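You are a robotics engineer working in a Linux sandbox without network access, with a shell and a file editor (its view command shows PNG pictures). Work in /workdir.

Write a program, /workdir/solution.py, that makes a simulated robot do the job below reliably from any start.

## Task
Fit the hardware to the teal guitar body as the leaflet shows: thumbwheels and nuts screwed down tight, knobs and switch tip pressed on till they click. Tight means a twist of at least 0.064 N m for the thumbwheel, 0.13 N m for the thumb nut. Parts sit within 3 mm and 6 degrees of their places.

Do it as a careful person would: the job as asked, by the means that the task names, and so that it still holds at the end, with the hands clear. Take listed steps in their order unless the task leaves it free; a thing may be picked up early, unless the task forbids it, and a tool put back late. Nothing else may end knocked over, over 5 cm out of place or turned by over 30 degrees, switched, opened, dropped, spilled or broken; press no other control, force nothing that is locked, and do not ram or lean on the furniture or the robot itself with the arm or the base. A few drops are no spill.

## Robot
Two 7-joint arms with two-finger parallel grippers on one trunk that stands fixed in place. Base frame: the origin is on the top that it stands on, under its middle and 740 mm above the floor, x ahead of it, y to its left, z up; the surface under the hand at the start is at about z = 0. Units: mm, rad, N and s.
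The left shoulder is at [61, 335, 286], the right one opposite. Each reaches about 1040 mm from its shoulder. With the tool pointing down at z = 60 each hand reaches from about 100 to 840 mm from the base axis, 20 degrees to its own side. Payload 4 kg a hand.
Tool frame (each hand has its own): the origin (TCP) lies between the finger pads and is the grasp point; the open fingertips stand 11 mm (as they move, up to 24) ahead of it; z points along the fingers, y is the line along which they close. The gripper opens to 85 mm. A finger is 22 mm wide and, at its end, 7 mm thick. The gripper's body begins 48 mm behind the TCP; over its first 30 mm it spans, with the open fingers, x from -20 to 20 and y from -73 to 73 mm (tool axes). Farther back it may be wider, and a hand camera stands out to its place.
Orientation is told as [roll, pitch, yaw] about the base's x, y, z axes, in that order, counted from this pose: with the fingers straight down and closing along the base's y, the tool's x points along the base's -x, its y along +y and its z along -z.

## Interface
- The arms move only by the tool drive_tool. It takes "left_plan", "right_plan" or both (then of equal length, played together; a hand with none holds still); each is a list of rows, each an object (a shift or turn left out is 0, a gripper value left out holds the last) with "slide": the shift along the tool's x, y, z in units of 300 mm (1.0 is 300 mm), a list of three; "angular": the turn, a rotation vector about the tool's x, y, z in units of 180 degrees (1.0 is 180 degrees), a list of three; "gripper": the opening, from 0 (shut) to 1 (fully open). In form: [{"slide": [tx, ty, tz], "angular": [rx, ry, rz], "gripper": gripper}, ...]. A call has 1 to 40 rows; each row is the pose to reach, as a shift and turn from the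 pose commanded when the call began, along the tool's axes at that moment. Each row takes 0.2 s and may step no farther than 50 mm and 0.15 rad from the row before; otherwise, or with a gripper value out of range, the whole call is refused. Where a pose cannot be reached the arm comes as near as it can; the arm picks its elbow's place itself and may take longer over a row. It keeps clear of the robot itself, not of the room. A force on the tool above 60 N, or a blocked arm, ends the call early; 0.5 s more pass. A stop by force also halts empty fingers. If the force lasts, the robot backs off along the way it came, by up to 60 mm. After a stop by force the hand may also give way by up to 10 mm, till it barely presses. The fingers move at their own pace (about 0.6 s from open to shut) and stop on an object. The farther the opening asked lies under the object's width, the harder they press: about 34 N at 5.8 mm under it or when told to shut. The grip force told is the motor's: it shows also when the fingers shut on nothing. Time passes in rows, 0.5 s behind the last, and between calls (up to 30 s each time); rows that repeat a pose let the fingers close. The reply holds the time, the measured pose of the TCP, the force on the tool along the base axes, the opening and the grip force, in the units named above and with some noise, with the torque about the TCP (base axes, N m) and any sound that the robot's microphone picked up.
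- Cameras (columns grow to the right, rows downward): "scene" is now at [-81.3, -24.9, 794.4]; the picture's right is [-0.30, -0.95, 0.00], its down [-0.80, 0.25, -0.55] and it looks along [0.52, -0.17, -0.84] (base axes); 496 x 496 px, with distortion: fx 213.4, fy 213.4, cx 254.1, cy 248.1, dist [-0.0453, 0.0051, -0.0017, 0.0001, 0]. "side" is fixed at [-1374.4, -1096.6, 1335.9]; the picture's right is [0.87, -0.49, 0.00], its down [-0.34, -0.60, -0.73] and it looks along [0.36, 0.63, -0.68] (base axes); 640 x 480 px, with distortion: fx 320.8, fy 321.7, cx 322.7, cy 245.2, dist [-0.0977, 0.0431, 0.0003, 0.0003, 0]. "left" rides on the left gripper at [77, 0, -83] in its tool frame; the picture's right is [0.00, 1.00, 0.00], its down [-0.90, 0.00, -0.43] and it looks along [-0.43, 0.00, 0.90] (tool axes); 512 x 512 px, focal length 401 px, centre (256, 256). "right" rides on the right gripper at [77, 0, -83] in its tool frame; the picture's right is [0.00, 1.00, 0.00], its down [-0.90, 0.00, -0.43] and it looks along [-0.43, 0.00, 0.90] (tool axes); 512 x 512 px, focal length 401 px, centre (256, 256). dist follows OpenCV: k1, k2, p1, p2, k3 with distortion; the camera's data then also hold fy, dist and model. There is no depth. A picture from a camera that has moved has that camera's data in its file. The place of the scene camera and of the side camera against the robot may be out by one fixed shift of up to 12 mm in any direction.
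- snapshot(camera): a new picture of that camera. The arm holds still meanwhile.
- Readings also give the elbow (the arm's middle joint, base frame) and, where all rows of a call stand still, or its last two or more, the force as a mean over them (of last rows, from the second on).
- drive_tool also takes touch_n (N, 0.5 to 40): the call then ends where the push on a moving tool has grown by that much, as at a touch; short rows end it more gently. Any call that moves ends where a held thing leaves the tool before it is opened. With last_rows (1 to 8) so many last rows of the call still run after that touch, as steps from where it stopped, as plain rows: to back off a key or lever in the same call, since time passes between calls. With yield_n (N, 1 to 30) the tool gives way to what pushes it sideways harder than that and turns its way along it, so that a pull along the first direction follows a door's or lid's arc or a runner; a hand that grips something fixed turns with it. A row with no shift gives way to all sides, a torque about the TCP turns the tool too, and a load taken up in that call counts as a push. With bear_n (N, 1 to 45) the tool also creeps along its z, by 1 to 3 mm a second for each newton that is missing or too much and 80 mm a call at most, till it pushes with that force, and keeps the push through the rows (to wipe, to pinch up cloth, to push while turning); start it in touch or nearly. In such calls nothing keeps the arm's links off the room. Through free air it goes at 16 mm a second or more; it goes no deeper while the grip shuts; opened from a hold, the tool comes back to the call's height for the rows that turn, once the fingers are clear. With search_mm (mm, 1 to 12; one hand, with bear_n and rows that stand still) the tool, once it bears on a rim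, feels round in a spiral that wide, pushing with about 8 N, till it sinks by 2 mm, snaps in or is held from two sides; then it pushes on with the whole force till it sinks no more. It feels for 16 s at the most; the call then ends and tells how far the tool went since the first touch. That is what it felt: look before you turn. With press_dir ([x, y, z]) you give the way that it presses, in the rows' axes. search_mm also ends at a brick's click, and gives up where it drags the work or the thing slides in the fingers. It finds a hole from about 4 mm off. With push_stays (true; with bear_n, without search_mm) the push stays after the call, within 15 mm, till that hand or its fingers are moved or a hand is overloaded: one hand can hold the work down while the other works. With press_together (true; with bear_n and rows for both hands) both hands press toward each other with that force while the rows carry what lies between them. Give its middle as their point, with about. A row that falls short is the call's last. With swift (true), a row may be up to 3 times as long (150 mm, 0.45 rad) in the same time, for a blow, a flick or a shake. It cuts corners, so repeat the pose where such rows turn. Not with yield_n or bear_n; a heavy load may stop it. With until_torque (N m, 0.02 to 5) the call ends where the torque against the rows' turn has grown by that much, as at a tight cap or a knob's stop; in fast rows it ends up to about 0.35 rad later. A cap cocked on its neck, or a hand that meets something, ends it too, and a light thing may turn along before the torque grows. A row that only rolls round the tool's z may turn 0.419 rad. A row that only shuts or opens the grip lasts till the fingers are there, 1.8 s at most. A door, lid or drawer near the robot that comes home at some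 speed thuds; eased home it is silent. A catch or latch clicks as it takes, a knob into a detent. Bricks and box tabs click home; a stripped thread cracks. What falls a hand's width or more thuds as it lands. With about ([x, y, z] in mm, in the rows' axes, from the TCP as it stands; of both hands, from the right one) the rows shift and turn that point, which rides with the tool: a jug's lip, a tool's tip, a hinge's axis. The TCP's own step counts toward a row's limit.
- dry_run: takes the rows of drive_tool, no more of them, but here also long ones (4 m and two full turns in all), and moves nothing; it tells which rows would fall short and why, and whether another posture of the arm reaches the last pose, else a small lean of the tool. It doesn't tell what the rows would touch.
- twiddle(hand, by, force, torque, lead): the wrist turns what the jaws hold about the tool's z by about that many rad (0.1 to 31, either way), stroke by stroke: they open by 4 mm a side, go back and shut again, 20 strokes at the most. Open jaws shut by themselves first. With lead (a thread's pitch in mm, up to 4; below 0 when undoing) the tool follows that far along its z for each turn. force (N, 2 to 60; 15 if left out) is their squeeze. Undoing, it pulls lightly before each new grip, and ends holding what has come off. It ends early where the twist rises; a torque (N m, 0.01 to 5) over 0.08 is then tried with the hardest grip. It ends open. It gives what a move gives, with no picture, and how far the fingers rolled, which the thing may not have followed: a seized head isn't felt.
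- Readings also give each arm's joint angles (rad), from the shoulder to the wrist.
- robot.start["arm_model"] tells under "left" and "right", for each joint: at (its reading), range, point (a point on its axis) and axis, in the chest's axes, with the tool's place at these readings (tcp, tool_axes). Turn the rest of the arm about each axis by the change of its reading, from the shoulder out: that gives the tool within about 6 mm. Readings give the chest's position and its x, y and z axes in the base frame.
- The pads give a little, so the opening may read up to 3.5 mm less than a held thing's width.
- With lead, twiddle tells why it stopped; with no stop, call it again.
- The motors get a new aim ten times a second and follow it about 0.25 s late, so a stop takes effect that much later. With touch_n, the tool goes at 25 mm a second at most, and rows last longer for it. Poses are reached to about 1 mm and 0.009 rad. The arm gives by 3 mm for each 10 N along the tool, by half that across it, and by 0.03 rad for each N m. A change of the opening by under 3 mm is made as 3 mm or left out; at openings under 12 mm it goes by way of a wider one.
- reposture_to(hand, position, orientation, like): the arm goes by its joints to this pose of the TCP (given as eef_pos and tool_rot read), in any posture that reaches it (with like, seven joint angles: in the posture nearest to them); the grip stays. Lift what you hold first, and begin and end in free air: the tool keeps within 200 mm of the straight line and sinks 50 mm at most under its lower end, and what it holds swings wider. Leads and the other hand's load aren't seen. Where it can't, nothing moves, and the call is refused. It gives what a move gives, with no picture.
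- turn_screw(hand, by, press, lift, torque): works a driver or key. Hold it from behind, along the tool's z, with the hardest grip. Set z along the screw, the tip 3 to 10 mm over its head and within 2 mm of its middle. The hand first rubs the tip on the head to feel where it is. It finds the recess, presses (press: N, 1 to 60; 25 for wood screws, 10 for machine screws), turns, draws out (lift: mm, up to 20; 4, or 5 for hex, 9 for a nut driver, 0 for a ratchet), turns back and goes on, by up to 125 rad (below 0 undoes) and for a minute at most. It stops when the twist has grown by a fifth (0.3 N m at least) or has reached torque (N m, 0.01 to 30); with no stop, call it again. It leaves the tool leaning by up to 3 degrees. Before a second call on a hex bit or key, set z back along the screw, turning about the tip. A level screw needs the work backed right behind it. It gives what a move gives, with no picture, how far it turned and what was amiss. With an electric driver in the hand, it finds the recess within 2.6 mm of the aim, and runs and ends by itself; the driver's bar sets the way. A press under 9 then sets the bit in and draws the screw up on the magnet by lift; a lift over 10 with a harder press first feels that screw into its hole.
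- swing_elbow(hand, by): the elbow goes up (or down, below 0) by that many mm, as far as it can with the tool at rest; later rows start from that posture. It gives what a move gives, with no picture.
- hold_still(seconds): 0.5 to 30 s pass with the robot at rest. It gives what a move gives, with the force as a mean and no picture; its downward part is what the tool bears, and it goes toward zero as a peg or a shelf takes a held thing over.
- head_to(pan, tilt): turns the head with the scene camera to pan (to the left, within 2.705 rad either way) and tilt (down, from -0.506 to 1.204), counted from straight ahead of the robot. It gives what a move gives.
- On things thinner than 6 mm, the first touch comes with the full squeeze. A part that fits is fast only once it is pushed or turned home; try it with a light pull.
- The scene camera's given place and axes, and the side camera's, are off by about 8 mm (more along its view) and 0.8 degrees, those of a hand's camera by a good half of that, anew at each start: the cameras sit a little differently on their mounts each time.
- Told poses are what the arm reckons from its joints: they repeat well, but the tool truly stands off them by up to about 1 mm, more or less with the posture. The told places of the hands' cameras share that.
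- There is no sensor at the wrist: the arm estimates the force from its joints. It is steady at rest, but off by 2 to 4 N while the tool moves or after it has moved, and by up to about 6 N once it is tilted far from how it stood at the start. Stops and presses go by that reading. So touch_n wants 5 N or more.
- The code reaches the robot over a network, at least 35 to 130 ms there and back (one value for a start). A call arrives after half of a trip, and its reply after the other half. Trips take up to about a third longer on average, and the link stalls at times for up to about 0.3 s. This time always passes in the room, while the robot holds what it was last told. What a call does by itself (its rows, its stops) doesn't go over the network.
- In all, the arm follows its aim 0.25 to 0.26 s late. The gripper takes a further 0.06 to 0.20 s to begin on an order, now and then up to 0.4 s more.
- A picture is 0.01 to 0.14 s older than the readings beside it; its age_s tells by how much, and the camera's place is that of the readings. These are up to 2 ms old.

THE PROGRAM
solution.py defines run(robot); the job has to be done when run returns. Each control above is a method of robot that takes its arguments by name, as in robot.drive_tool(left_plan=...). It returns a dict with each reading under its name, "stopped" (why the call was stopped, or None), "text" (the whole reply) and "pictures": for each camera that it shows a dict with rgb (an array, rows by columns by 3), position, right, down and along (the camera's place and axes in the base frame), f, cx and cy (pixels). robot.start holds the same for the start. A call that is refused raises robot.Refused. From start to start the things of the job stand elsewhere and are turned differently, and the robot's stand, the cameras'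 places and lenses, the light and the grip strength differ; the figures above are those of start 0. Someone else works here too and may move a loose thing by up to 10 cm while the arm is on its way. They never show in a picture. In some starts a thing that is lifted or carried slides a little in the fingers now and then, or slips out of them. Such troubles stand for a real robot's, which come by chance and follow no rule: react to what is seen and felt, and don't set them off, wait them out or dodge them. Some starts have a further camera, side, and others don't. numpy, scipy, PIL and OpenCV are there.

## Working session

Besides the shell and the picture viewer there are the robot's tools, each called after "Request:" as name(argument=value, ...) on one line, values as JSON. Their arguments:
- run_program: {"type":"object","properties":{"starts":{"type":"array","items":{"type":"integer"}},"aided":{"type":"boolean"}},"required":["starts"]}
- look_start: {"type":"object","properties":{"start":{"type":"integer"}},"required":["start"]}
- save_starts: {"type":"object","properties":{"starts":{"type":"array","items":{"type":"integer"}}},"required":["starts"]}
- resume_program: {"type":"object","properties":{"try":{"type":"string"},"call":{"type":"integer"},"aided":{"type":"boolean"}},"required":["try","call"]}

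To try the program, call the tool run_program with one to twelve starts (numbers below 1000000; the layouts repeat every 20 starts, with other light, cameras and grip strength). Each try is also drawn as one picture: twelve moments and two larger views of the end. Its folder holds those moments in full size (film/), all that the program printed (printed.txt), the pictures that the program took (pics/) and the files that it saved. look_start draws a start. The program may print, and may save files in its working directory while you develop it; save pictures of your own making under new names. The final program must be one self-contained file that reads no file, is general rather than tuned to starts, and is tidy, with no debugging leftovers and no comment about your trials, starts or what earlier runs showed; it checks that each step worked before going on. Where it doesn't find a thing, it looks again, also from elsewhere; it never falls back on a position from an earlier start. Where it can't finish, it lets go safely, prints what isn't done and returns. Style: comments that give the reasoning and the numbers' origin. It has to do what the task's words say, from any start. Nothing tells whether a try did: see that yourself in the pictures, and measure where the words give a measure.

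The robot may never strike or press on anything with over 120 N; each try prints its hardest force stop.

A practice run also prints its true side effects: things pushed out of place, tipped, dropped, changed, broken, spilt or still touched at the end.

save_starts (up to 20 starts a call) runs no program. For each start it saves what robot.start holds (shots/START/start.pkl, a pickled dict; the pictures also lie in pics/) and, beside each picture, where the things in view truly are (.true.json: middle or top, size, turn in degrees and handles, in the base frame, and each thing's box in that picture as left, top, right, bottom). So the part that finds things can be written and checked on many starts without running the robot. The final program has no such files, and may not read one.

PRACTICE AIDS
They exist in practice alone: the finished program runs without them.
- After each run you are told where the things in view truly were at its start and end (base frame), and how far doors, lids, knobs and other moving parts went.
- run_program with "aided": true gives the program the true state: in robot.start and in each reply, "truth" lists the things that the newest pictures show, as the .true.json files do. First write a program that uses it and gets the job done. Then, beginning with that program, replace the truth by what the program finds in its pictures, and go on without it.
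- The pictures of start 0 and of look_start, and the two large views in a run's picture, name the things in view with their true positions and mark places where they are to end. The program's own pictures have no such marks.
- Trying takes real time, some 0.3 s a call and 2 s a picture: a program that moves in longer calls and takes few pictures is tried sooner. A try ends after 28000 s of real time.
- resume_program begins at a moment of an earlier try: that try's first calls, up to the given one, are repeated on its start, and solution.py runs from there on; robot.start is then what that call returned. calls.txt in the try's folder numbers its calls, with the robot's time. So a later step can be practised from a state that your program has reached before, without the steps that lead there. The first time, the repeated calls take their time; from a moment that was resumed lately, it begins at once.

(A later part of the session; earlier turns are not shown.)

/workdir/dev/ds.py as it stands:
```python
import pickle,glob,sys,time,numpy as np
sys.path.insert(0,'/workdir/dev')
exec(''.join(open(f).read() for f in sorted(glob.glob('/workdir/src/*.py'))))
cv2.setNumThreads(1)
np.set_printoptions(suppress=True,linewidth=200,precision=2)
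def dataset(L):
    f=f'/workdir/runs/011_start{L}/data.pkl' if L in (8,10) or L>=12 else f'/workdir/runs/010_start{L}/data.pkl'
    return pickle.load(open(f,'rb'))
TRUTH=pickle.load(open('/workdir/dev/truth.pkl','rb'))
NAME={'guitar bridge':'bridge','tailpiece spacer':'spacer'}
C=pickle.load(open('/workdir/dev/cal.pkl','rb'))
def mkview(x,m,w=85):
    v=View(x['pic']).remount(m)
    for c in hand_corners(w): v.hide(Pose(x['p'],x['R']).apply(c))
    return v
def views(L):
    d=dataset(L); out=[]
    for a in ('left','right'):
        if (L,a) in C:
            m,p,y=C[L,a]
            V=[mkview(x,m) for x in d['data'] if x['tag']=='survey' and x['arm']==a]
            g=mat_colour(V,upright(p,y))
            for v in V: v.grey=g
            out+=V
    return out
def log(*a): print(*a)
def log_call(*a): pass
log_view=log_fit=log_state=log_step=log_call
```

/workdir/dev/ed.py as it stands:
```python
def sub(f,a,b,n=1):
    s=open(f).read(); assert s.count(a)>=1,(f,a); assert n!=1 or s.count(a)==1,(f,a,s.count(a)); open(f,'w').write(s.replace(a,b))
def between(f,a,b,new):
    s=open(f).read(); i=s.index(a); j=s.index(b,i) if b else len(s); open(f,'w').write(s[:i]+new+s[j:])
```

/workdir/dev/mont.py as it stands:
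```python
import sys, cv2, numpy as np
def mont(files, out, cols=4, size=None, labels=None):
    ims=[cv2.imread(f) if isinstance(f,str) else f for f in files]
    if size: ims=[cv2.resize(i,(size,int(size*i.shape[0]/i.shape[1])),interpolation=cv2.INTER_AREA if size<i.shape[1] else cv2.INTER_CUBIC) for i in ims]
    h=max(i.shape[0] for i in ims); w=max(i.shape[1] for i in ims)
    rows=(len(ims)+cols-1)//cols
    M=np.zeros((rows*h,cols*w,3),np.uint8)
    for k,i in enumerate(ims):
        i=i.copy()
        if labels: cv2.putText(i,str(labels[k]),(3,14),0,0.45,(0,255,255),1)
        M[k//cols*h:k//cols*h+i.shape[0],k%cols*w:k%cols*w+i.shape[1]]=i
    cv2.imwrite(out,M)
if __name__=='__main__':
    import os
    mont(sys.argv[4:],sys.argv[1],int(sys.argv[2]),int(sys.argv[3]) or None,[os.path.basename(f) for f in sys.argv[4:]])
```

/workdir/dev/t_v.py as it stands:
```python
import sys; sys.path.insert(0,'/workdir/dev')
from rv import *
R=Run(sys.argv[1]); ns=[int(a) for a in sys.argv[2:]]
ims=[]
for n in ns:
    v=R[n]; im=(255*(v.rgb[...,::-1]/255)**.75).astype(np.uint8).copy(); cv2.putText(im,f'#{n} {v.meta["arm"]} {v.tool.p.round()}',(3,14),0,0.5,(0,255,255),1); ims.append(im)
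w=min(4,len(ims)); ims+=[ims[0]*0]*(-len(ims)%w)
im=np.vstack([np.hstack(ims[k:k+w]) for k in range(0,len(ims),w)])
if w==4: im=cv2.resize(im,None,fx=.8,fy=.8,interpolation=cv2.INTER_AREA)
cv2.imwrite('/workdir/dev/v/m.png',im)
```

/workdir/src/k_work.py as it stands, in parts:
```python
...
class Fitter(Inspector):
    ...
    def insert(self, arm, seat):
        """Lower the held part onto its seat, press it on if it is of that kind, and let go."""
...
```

```bash
cd /workdir; awk '/--- pickup ring/{f=1} f' runs/019_start50/log.txt | grep -E "found|move|loose|shut|seat " | cut -c1-170 | sed -n 1,60p | grep -v "29[45]\.[0-9]* -1[34]" | head -30; python dev/t_v.py 019_start50 111 112 113 114 115 116
```

```text
  1865 #108 move pickup ring right cost 1.93 w 10.2 lean 0.0 from [ 362.56 -550.53    6.  ] to [ 298.06 -136.95   46.46]
  1878 #110 loose pickup ring at [ 362.55 -550.49    6.07] off [-0.    0.05  0.07] 0.0 match 0.96 paint 1.0
  1885 #110 shut 9.9 of 10.2 moved [-0.03  0.15  0.43] lift 1.0
  2056 #132 move pickup ring right cost 3.11 w 10.2 lean -0.15 from [ 286.01 -417.41    6.  ] to [ 298.06 -136.95   46.46]
  2080 #134 loose pickup ring at [ 286.35 -417.51    6.32] off [ 0.33 -0.1   0.32] 0.01 match 0.81 paint 1.0
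  2087 #134 shut 9.9 of 10.2 moved [ 0.23 -0.07 -0.29] lift 1.9
  2129 #138 seat pickup ring off [ 0.63 -3.55  5.44] angle 7.1 match [0.85 0.77]
  2142 #140 seat pickup ring off [ 0.61 -3.59  5.29] angle 7.1 match [0.87 0.82]
  2165 #142 seat pickup ring off [ 0.62 -3.57  5.61] angle 7.5 match [0.87 0.81]
  2176 #144 seat pickup ring off [ 0.56 -3.59  5.26] angle 7.0 match [0.88 0.83]
  2199 #146 seat pickup ring off [ 1.08 -3.35  5.57] angle 7.4 match [0.87 0.81]
    self.missing(loose[0])
  4740 #500 move pickguard right cost 4.76 w 47 lean 0.0 from [ 477.01 -438.61   13.5 ] to [ 348.   -433.43    2.  ]
  4763 #502 loose pickguard at [ 476.99 -440.21   14.  ] off [-0.02 -1.6   0.5 ] -0.0 match 0.9 paint 1.0
  4771 #502 shut 46.7 of 47 moved [0.06 0.45 0.08] lift 1.2
  4785 #503 move pickguard right cost 3.46 w 42.8 lean -0.3 from [ 348.5  -433.78    3.5 ] to [ 226.66 -219.19   52.22]
  4802 #505 loose pickguard at [ 347.9  -434.3     3.48] off [-0.6  -0.52 -0.02] 0.02 match 0.96 paint 1.0
  4813 #505 shut 41.4 of 42.8 moved [ 0.17 -0.05 -1.  ] lift 2.7
  4844 #509 seat pickguard off [-1.03 -1.06  2.05] angle 0.2 match [0.93 0.93]
  4868 #511 seat pickguard off [ 0.24  0.83 -0.37] angle 0.1 match [0.9  0.86]
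  4868 #511 move switch ring right cost 1.56 w 33.28 lean 0.0 from [ 480.96 -538.11   13.5 ] to [ 382.3  -290.03   45.72]
  4891 #513 loose switch ring at [ 481.23 -539.32   14.42] off [ 0.26 -1.21  0.92] -0.0 match 0.77 paint 1.0
  4900 #513 shut 32.3 of 33.28 moved [ 0.07 -0.18 -2.4 ] lift 0.5
  4930 #517 seat switch ring off [ 0.1  -0.22 -0.33] angle 0.0 match [0.88 0.78]
  4943 #519 loose switch tip at [299.33 206.31   7.57] off [-0.64 -1.14 -0.48] -2.39 match 0.86 paint 1.0
  4943 #519 move switch tip right cost 4.11 w 12.1 lean 0.84 from [299.33 206.31   8.05] to [ 360.   -397.43    2.  ]
  4967 #521 loose switch tip at [299.8  207.69   7.3 ] off [ 0.4   1.35 -0.75] -0.0 match 0.75 paint 1.0
  4974 #521 shut 12.5 of 12.1 moved [ 0.05 -0.25  0.21] lift -1.3
  4992 #522 move switch tip right cost 1.61 w 12.1 lean -0.15 from [ 359.8  -397.26   10.  ] to [ 383.1  -288.72   56.73]
  5004 #524 loose switch tip at [ 361.3  -397.41   11.4 ] off [ 1.51 -0.14  1.4 ] 0.0 match 0.8 paint 1.0
```

View /workdir/dev/v/m.png

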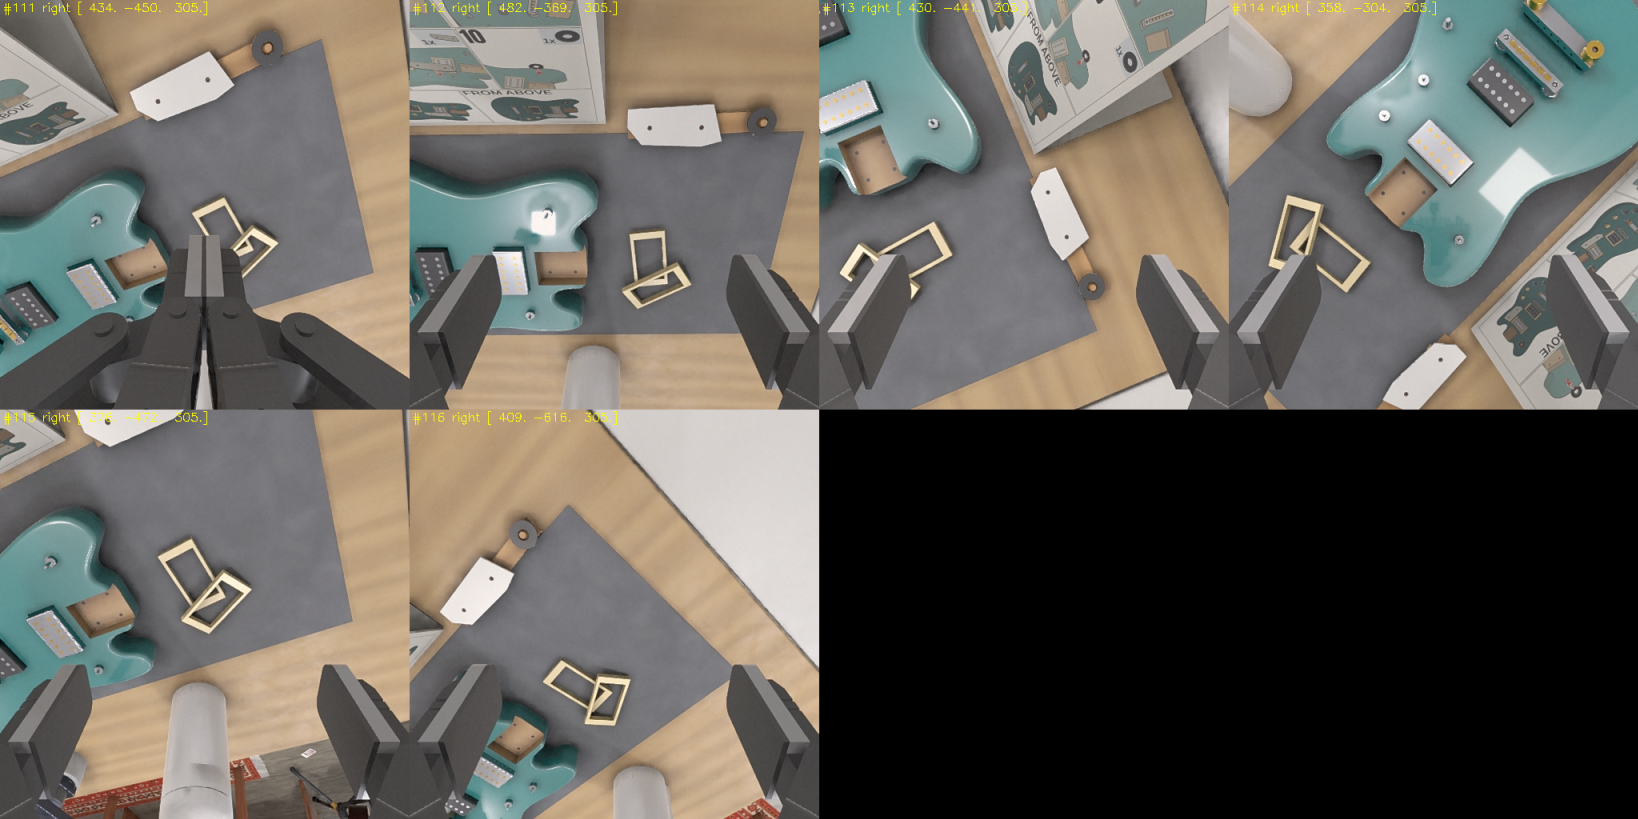

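```bash
cd /workdir; f(){ awk -v a=$2 -v b=$3 '$1>=a && $1<=b' runs/019_start$1/log.txt | sed -e 's/  */ /g' -e 's/\[ /[/g' -e 's/the force on the tool changed.*//' -e "s/'press_dir[^]]*\]//" | cut -c1-190; echo; }; f 42 2060 2135; f 44 2480 2560; f 58 2185 2226; f 59 2495 2550; f 58 1826 1900; f 54 2380 2410
```

```text
 2067 #128 drive_tool {'bear_n': 10, , 'search_mm': 4} -> None | the right tool went since the first touch: [1.1, 1.2, -0.6]
 2068 #128 searched [1.4 1.77 -7.02] depth 6.73 force [-8.2 -0.4 7.5]
 2070 #128 eased depth 6.73 lift 2.3
 2082 #130 body off [-0.24 0.03 -0.04] -0.1 match [0.77 0.85] points 730
 2082 #130 seat pickguard off [-0.4 0.69 0.14] angle 0.2 match [0.96 0.91]
 2082 #130 --- switch ring [152. 84. 0.]
 2082 #130 move switch ring right cost 1.23 w 33.28 lean 0.0 from [482.34 -395.7 15.5 ] to [431.67 -140.14 45.61]
 2094 #132 loose switch ring at [482.08 -395.5 14.53] off [-0.26 0.2 -0.97] 0.0 match 0.71 paint 1.0
 2098 #132 down -0.01 [0.02 0.4 -0.01] lift 0.8
 2100 #132 floor [-0.28 0.3 -3.61] 0.4
 2103 #132 shut 31.5 of 33.28 moved [-0.38 0.3 -3.61] lift 0.1
 2104 #132 TROUBLE the switch ring cannot be brought to its seat in this grip
 2108 #132 --- switch ring [152. 84. 0.]
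 2108 #132 TROUBLE the switch ring cannot be brought to its seat in this grip
 2115 #133 held switch ring [-0.09 0.22 -0.87] [-0. 0.15 0. ] [0.74] | [-0.15 0.12 -0.77] [-0. 1.91 -0. ] [0.8] |
 2119 #133 put down 0.1 0.0
 2122 #133 --- switch ring [152. 84. 0.]
 2122 #133 move switch ring right cost 1.86 w 33.28 lean 0.0 from [359.51 -367.92 3.5 ] to [431.67 -140.14 45.61]
 2132 #135 loose switch ring at [359.4 -367.75 3.01] off [-0.11 0.17 -0.49] -0.0 match 0.56 paint 1.0

 2480 #171 shut 24.7 of 25.22 moved [0.23 -0.4 -0.03] lift -2.1
 2492 #173 held volume knob [-0.16 0.31 -3.3 ] [0. 0.07 0. ] [0.67] | [-0.1 0.18 -3.11] [-0. -2.91 -0. ] [0.77] |
 2492 #173 body off [0.19 -0.13 -0.92] 0.18 match [0.62 0.75] points 1227
 2496 #173 above [0.25 0.14 3.21] 0.3 depth wanted 8.3
 2499 #173 lowered [-0.05 0.04 -11.29] 0.21 depth 11.29 force [-0.6 1.3 3.4] lift 4.5
 2502 #173 pressed 19 depth 11.29 False
 2505 #173 pressed 26 depth 11.29 False
 2511 #173 eased depth 11.29 lift 3.5
 2522 #175 body off [0.1 -0.21 -0.31] 0.17 match [0.62 0.76] points 1104
 2522 #175 seat volume knob off [-0.29 -0.16 2.93] angle 0.0 match [0.88 0.9 ]
 2522 #175 --- volume knob [-63. -116. 2.]
 2534 #177 body off [0.09 -0.17 0.19] 0.15 match [0.62 0.76] points 1125
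 2534 #177 seat volume knob off [-0.76 -0.11 2.29] angle 0.0 match [0.87 0.9 ]
 2539 #177 drive_tool {'touch_n': 7} -> stopped in row 6 (left hand): 
 2542 #177 drive_tool {'bear_n': 36, } -> None | heard: snap
 2543 #177 pressed home [-0.17 -0.97 -0.47] True

 2186 #151 body off [0.08 -0.04 0.13] -0.04 match [0.92 0.83] points 500
 2186 #151 seat switch tip off [-0.54 -0.19 -0.83] angle 0.0 match [0.78 0.84]
 2186 #151 --- switch tip [152. 84. 10.]
 2198 #153 body off [-0.34 -0.18 -0.5 ] -0.1 match [0.81 0.75] points 577
 2198 #153 seat switch tip off [0.31 0.1 -2.02] angle 0.0 match [0.83 0.82]
 2204 #153 drive_tool {'touch_n': 7} -> stopped in row 6 (right hand): 
 2213 #153 pressed home [1.52 0.48 0.75] True

 2497 #165 pressed 19 depth 12.91 False
 2500 #165 pressed 26 depth 16.01 False
 2507 #165 eased depth 15.81 lift 3.0
 2518 #167 body off [-0.16 -0.02 0.29] -0.0 match [0.86 0.78] points 994
 2518 #167 seat volume knob off [-0.01 -0.24 1.11] angle 0.0 match [0.85 0.89]
 2518 #167 --- volume knob [-13. -98. 2.]
 2529 #169 body off [-0.05 -0.09 -0.32] 0.03 match [0.84 0.76] points 1091
 2529 #169 seat volume knob off [-0.16 -0.3 1.1 ] angle 0.0 match [0.82 0.89]
 2534 #169 drive_tool {'touch_n': 7} -> stopped in row 7 (right hand): 
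 2537 #169 drive_tool {'bear_n': 36, } -> None | heard: snap
 2538 #169 pressed home [0.22 0.41 -0.98] True

 1834 #117 body off [0.07 0.08 -0.13] -0.03 match [0.72 0.7 ] points 1056
 1834 #117 seat pickup ring off [1.11 -0.8 -0.96] angle 0.2 match [0.94 0.94]
 1834 #117 --- pickup ring [97. 0. 0.]
 1834 #117 move pickup ring left cost 2.49 w 48 lean 0.0 from [210.26 -358.02 6. ] to [348.79 -184.59 47.35]
 1862 #119 loose pickup ring at [211. -359.37 5.56] off [0.75 -1.35 -0.44] -0.0 match 0.97 paint 1.0
 1866 #119 down -0.71 [-0. 0.17 -0.71] lift 0.9
 1869 #119 shut 48.0 of 48 moved [-0.2 0.37 0.49] lift 0.6
 1870 #119 by way of [348.71 -87.59 132.35] False False
 1870 #119 by way of [348.71 -87.59 132.35] False False
 1870 #119 by way of [402.21 -53.53 127.69] False False
 1870 #119 by way of [402.21 -225.69 127.69] False False
 1870 #119 by way of [348.71 -87.59 132.35] False False
 1870 #119 by way of [348.71 -87.59 132.35] False False
 1870 #119 by way of [402.29 -143.53 127.69] False False
 1881 #121 held pickup ring [0.05 0.8 0.06] [0.39 0.21 0.14] [0.89] | [0.05 0.8 0.06] [0.4 0.22 0.14] [0.89] |
 1881 #121 body off [0.64 -0.71 -1.26] -0.04 match [0.77 0.7 ] points 805
 1885 #121 above [-0.1 -0.09 3.51] 0.4 depth wanted 8.8
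 1888 #121 lowered [0.3 -0.09 -10.49] 0.32 depth 10.49 force [0.6 0.7 2. ] lift 2.7
 1888 #121 eased depth 10.49 lift 2.7
 1900 #123 body off [0.23 -0.01 -0.17] -0.02 match [0.76 0.69] points 1265
 1900 #123 seat pickup ring off [-0.2 -0.14 -0.24] angle 0.1 match [0.96 0.91]
 1900 #123 --- pickguard [82. -72. 6.]
 1900 #123 move pickguard right cost 3.71 w 42.8 lean -0.15 from [505.95 -390.26 15.5 ] to [277.67 -170.28 51.92]

 2393 #152 wider [2.55 -1.85 3.85] [-3.7 -4.45 -0.05] [0.63 0.73] [0.82 0.69]
 2393 #152 loose tone knob at [542.7 22.11 9.46] off [1.5 -0.45 1.5 ] 0.0 match 0.75 paint 1.0
 2393 #152 hole 16 [75. 76. 78. 79. 79. 79. 80. 80. 80. 79. 79. 78. 80. 77. 79. 79. 79.]
 2398 #152 down -0.06 [0. 0.29 -0.06] lift 1.3
 2402 #152 shut 24.8 of 25.22 moved [-0.2 -0.41 0.14] lift 1.2
```

```bash
cd /workdir; cp -r src dev/src_019; cat dev/rv.py; python - <<'E'
import sys; sys.path.insert(0,'dev')
from ed import *
import inspect; print(inspect.getsource(between))
E
grep -h -B1 "held thing left" runs/01[69]*/log.txt | grep -E "shut|drive_tool" | cut -c1-110 | head -60
```

```text
"""Views of a run: R=load('012_start9'); R[n] is a View."""
from ds import *
import json,os
from mont import mont
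def stream(f):
    out=[]
    if not os.path.exists(f): return out
    with open(f,'rb') as h:
        while True:
            try: out.append(pickle.load(h))
            except EOFError: return out
class Run:
    def __init__(s,name):
        s.d=glob.glob('/workdir/runs/'+name+'*')[0] if not os.path.isdir('/workdir/runs/'+name) else '/workdir/runs/'+name
        s.meta={m['n']:m for m in stream(s.d+'/views.pkl')}
        s.fits=stream(s.d+'/fits.pkl')
        s.state=pickle.load(open(s.d+'/state.pkl','rb')) if os.path.exists(s.d+'/state.pkl') else None
        s.files=[(f,json.load(open(f[:-3]+'json'))) for f in sorted(glob.glob(s.d+'/pics/*.png'),key=lambda f:int(os.path.basename(f).split('_')[0])) if ('left' in f or 'right' in f) and not os.path.basename(f).startswith('000_')]
    def file(s,n):
        m=s.meta[n]
        if n<=len(s.files) and np.linalg.norm(np.array(s.files[n-1][1]['position'])-m['told'][0])<0.3: return s.files[n-1][0]
        c=[(np.linalg.norm(np.array(j['position'])-m['told'][0])+0.001*abs(k+1-n),f) for k,(f,j) in enumerate(s.files)]
        d,f=min(c); assert d<1,('no picture',n); return f
    def __getitem__(s,n):
        m=s.meta[n]; p,R=m['told']
        v=View(dict(rgb=cv2.imread(s.file(n))[...,::-1],position=p,right=R[:,0],down=R[:,1],along=R[:,2],f=m['focal'][0],fy=m['focal'][1],cx=m['centre'][0],cy=m['centre'][1]))
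        k=int(m['arm']=='right')
        v.remount(m['mount'] if np.any(m['mount']) or not s.state else s.state['mounts'][k]); v.grey=m['grey'] if m['grey'] is not None or not s.state else s.state['greys'][k]
        v.tool=Pose(*m['tool']); v.n=n; v.meta=m
        for c in hand_corners(m['w']): v.hide(v.tool.apply(c))
        return v
KINDS={k.name:k for k in LEAFLET_ORDER}
def crop(v,at,half=60,zoom=4,edges=(),gamma=1.0):
    c=v.project(np.array(at,float)); x0,y0=int(c[0])-half,int(c[1])-half
    im=(255*(v.rgb[...,::-1]/255)**gamma).astype(np.uint8)
    M=np.array([[zoom,0,-x0*zoom+(zoom-1)/2],[0,zoom,-y0*zoom+(zoom-1)/2]],float)
    im=cv2.warpAffine(im,M,(2*half*zoom,)*2,flags=cv2.INTER_CUBIC)
    for e,col in zip(edges,[(0,0,255),(0,255,0),(255,0,255)]):
        for p in v.project(e.points[e.seen_from(v.camera.p)]):
            q=M@[p[0],p[1],1]; cv2.circle(im,(int(round(q[0])),int(round(q[1]))),1,col,-1)
    cv2.putText(im,'#%d'%v.n,(3,14),0,0.5,(0,255,255),1)
    return im

class Fake:
    """Enough of a robot for planning."""
    class Refused(Exception): pass
    start={f'{n}_{k}':v for n in('left','right') for k,v in (('eef_pos',[0,0,0]),('tool_rot',[0,0,0]),('gripper_width',85))}
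    start['pictures']={n:dict(rgb=np.zeros((512,512,3)),position=[0,0,0],right=[1,0,0],down=[0,1,0],along=[0,0,1],f=401,cx=256,cy=256) for n in ('left','right')}
def set_pose(arm,pose,w=None):
    r=arm.reply=dict(arm.reply); n=arm.name
    r[n+'_eef_pos']=pose.p; r[n+'_tool_rot']=Rotation.from_matrix(pose.R@np.diag([-1.,1,-1])).as_euler('xyz')
    r[n+'_joint angles']=arm.joints_for(pose); r[n+'_elbow']=arm.elbow_for(pose)[1]; arm.aim=pose
    if w is not None: r[n+'_gripper_width']=w
def offline(b):
    for a in b.arms:
        a.can_follow=lambda rows:True; a.raise_elbow=lambda:None; a.settle=lambda:None
        def drive(rows,opening=None,a=a,**o): set_pose(a,rows[-1],opening); a.last=rows
        a.drive=drive
    return b
def from_survey(R):
    b=Fitter(Fake); s=R.state; b.body=Pose(*s['body']); b.parts=[Part(KINDS[k],Pose(p,Rm)) for k,p,Rm in s['parts']]
    b.overviews=[R[n] for n in R.meta if R.meta[n]['grey'] is None]
    for a,m,g in zip(b.arms,s['mounts'],s['greys']): a.mount=m; a.grey=g; set_pose(a,a.parking()); a.parked=True
    b.first_views=list(b.overviews); b.origins=[p.prism() for p in b.parts]; b.map_room(); return offline(b)

def from_step(R,n):
    """The state at the last step that began at or before picture n."""
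    s=[s for s in stream(R.d+'/steps.pkl') if s['n']<=n][-1]; b=from_survey(R); P=lambda x:x and Pose(*x)
    def part(d):
        p=Part(KINDS[d['kind']],P(d['pose'])); p.ends_known=d['ends_known']; p.fast=d['fast']; p.tries=d.get('tries',0); p.seat=P(d['seat']); p.home=None if d['home'] is None else p.kind.seats[d['home']]; return p
    extra=len(s['overviews'])>len(b.overviews)
    b.body=P(s['body']); b.parts=[part(d) for d in s['parts']]; b.phantoms=[part(d) for d in s['phantoms']]; b.failures=[(b.arms[x[0]],P(x[1])) for x in s['failures'] if isinstance(x[0],int)]; b.plank=[Prism(p,t,.5) for p,t in s['plank']]
    if extra: b.overviews=[R[k] for k in s['overviews']]; b.map_room()
    for a,d in zip(b.arms,s['arms']):
        a.reply=d['reply']; a.aim=P(d['aim']); a.parked=d['parked']; a.load=None if d['load'] is None else b.parts[d['load']]; a.held=P(d['held']); a.holding=d['holding']; a.across=a.holding+1
    b.kind=KINDS[s['kind']]; b.seat=b.kind.seats[s['seat']]
    return b
def between(f,a,b,new):
    s=open(f).read(); i=s.index(a); j=s.index(b,i) if b else len(s); open(f,'w').write(s[:i]+new+s[j:])

  3190 #262        drive_tool {} -> None | stops so far: 6, the hardest at 72 N
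  3192 #262        drive_tool {} -> stopped in row 12 (right hand): the held thing left the tool; the commande
  1099 #73 shut 17.9 of 18.0 moved [ 0.55  0.21 -0.22] lift 1.2
  1102 #73        drive_tool {} -> stopped in row 9 (right hand): the held thing left the tool; the commanded 
  2008 #118 shut 38.0 of 38 moved [-0.08 -0.03  0.52] lift 2.3
  2012 #118        drive_tool {} -> stopped in row 7 (right hand): the held thing left the tool; the commanded
  2256 #140        drive_tool {} -> stopped in row 9 (right hand): the held thing left the tool; the commanded
  2635 #176 shut 12.0 of 12.1 moved [-0.18  0.22 -0.09] lift 2.3
  2639 #176        drive_tool {} -> stopped in row 15 (right hand): the held thing left the tool; the commande
  3066 #224 shut 45.1 of 45.4 moved [ 0.08 -0.19 -0.25] lift 0.3
  3071 #224        drive_tool {} -> stopped in row 13 (right hand): the held thing left the tool; the commande
   530 #64        drive_tool {} -> stopped in row 1 (right hand): the held thing left the tool; the commanded 
  3026 #231 shut 47.9 of 48 moved [ 0.18 -0.51  0.13] lift 1.5
  3031 #231        drive_tool {} -> stopped in row 16 (right hand): the held thing left the tool; the commande
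  3128 #241 shut 45.1 of 45.4 moved [-0.21  0.14 -0.26] lift 1.0
  3135 #241        drive_tool {} -> stopped in row 24 (right hand): the held thing left the tool; the commande
  3206 #247        drive_tool {} -> stopped in row 1 (left hand): the held thing left the tool; the commanded 
  3323 #259        drive_tool {} -> stopped in row 3 (left hand): the held thing left the tool; the commanded 
  3460 #272 shut 12.3 of 12.1 moved [-0.46  0.12  0.11] lift -2.0
  3468 #272        drive_tool {} -> stopped in row 25 (right hand): the held thing left the tool; the commande
  1808 #105 shut 38.0 of 38 moved [0.07 0.39 0.25] lift 0.4
  1809 #105        drive_tool {} -> stopped in row 3 (right hand): the held thing left the tool; the commanded
  2457 #173        drive_tool {} -> stopped in row 3 (right hand): the held thing left the tool; the commanded
  1493 #89 shut 18.8 of 19.16 moved [-0.28 -0.47 -0.46] lift -1.2
  1497 #89        drive_tool {} -> stopped in row 11 (right hand): the held thing left the tool; the commanded
  1885 #110 shut 9.9 of 10.2 moved [-0.03  0.15  0.43] lift 1.0
  1889 #110        drive_tool {} -> stopped in row 9 (right hand): the held thing left the tool; the commanded
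  2160 #141 shut 42.8 of 42.8 moved [-0.54 -0.03  0.52] lift -0.4
  2162 #141        drive_tool {} -> stopped in row 1 (right hand): the held thing left the tool; the commanded
  1795 #111 shut 10.0 of 10.2 moved [-0.03 -0.14  0.16] lift 2.8
  1799 #111        drive_tool {} -> stopped in row 10 (right hand): the held thing left the tool; the commande
  1867 #111 shut 10.1 of 10.2 moved [ 0.31 -0.15  0.15] lift 3.5
  1870 #111        drive_tool {} -> stopped in row 9 (left hand): the held thing left the tool; the commanded 
```

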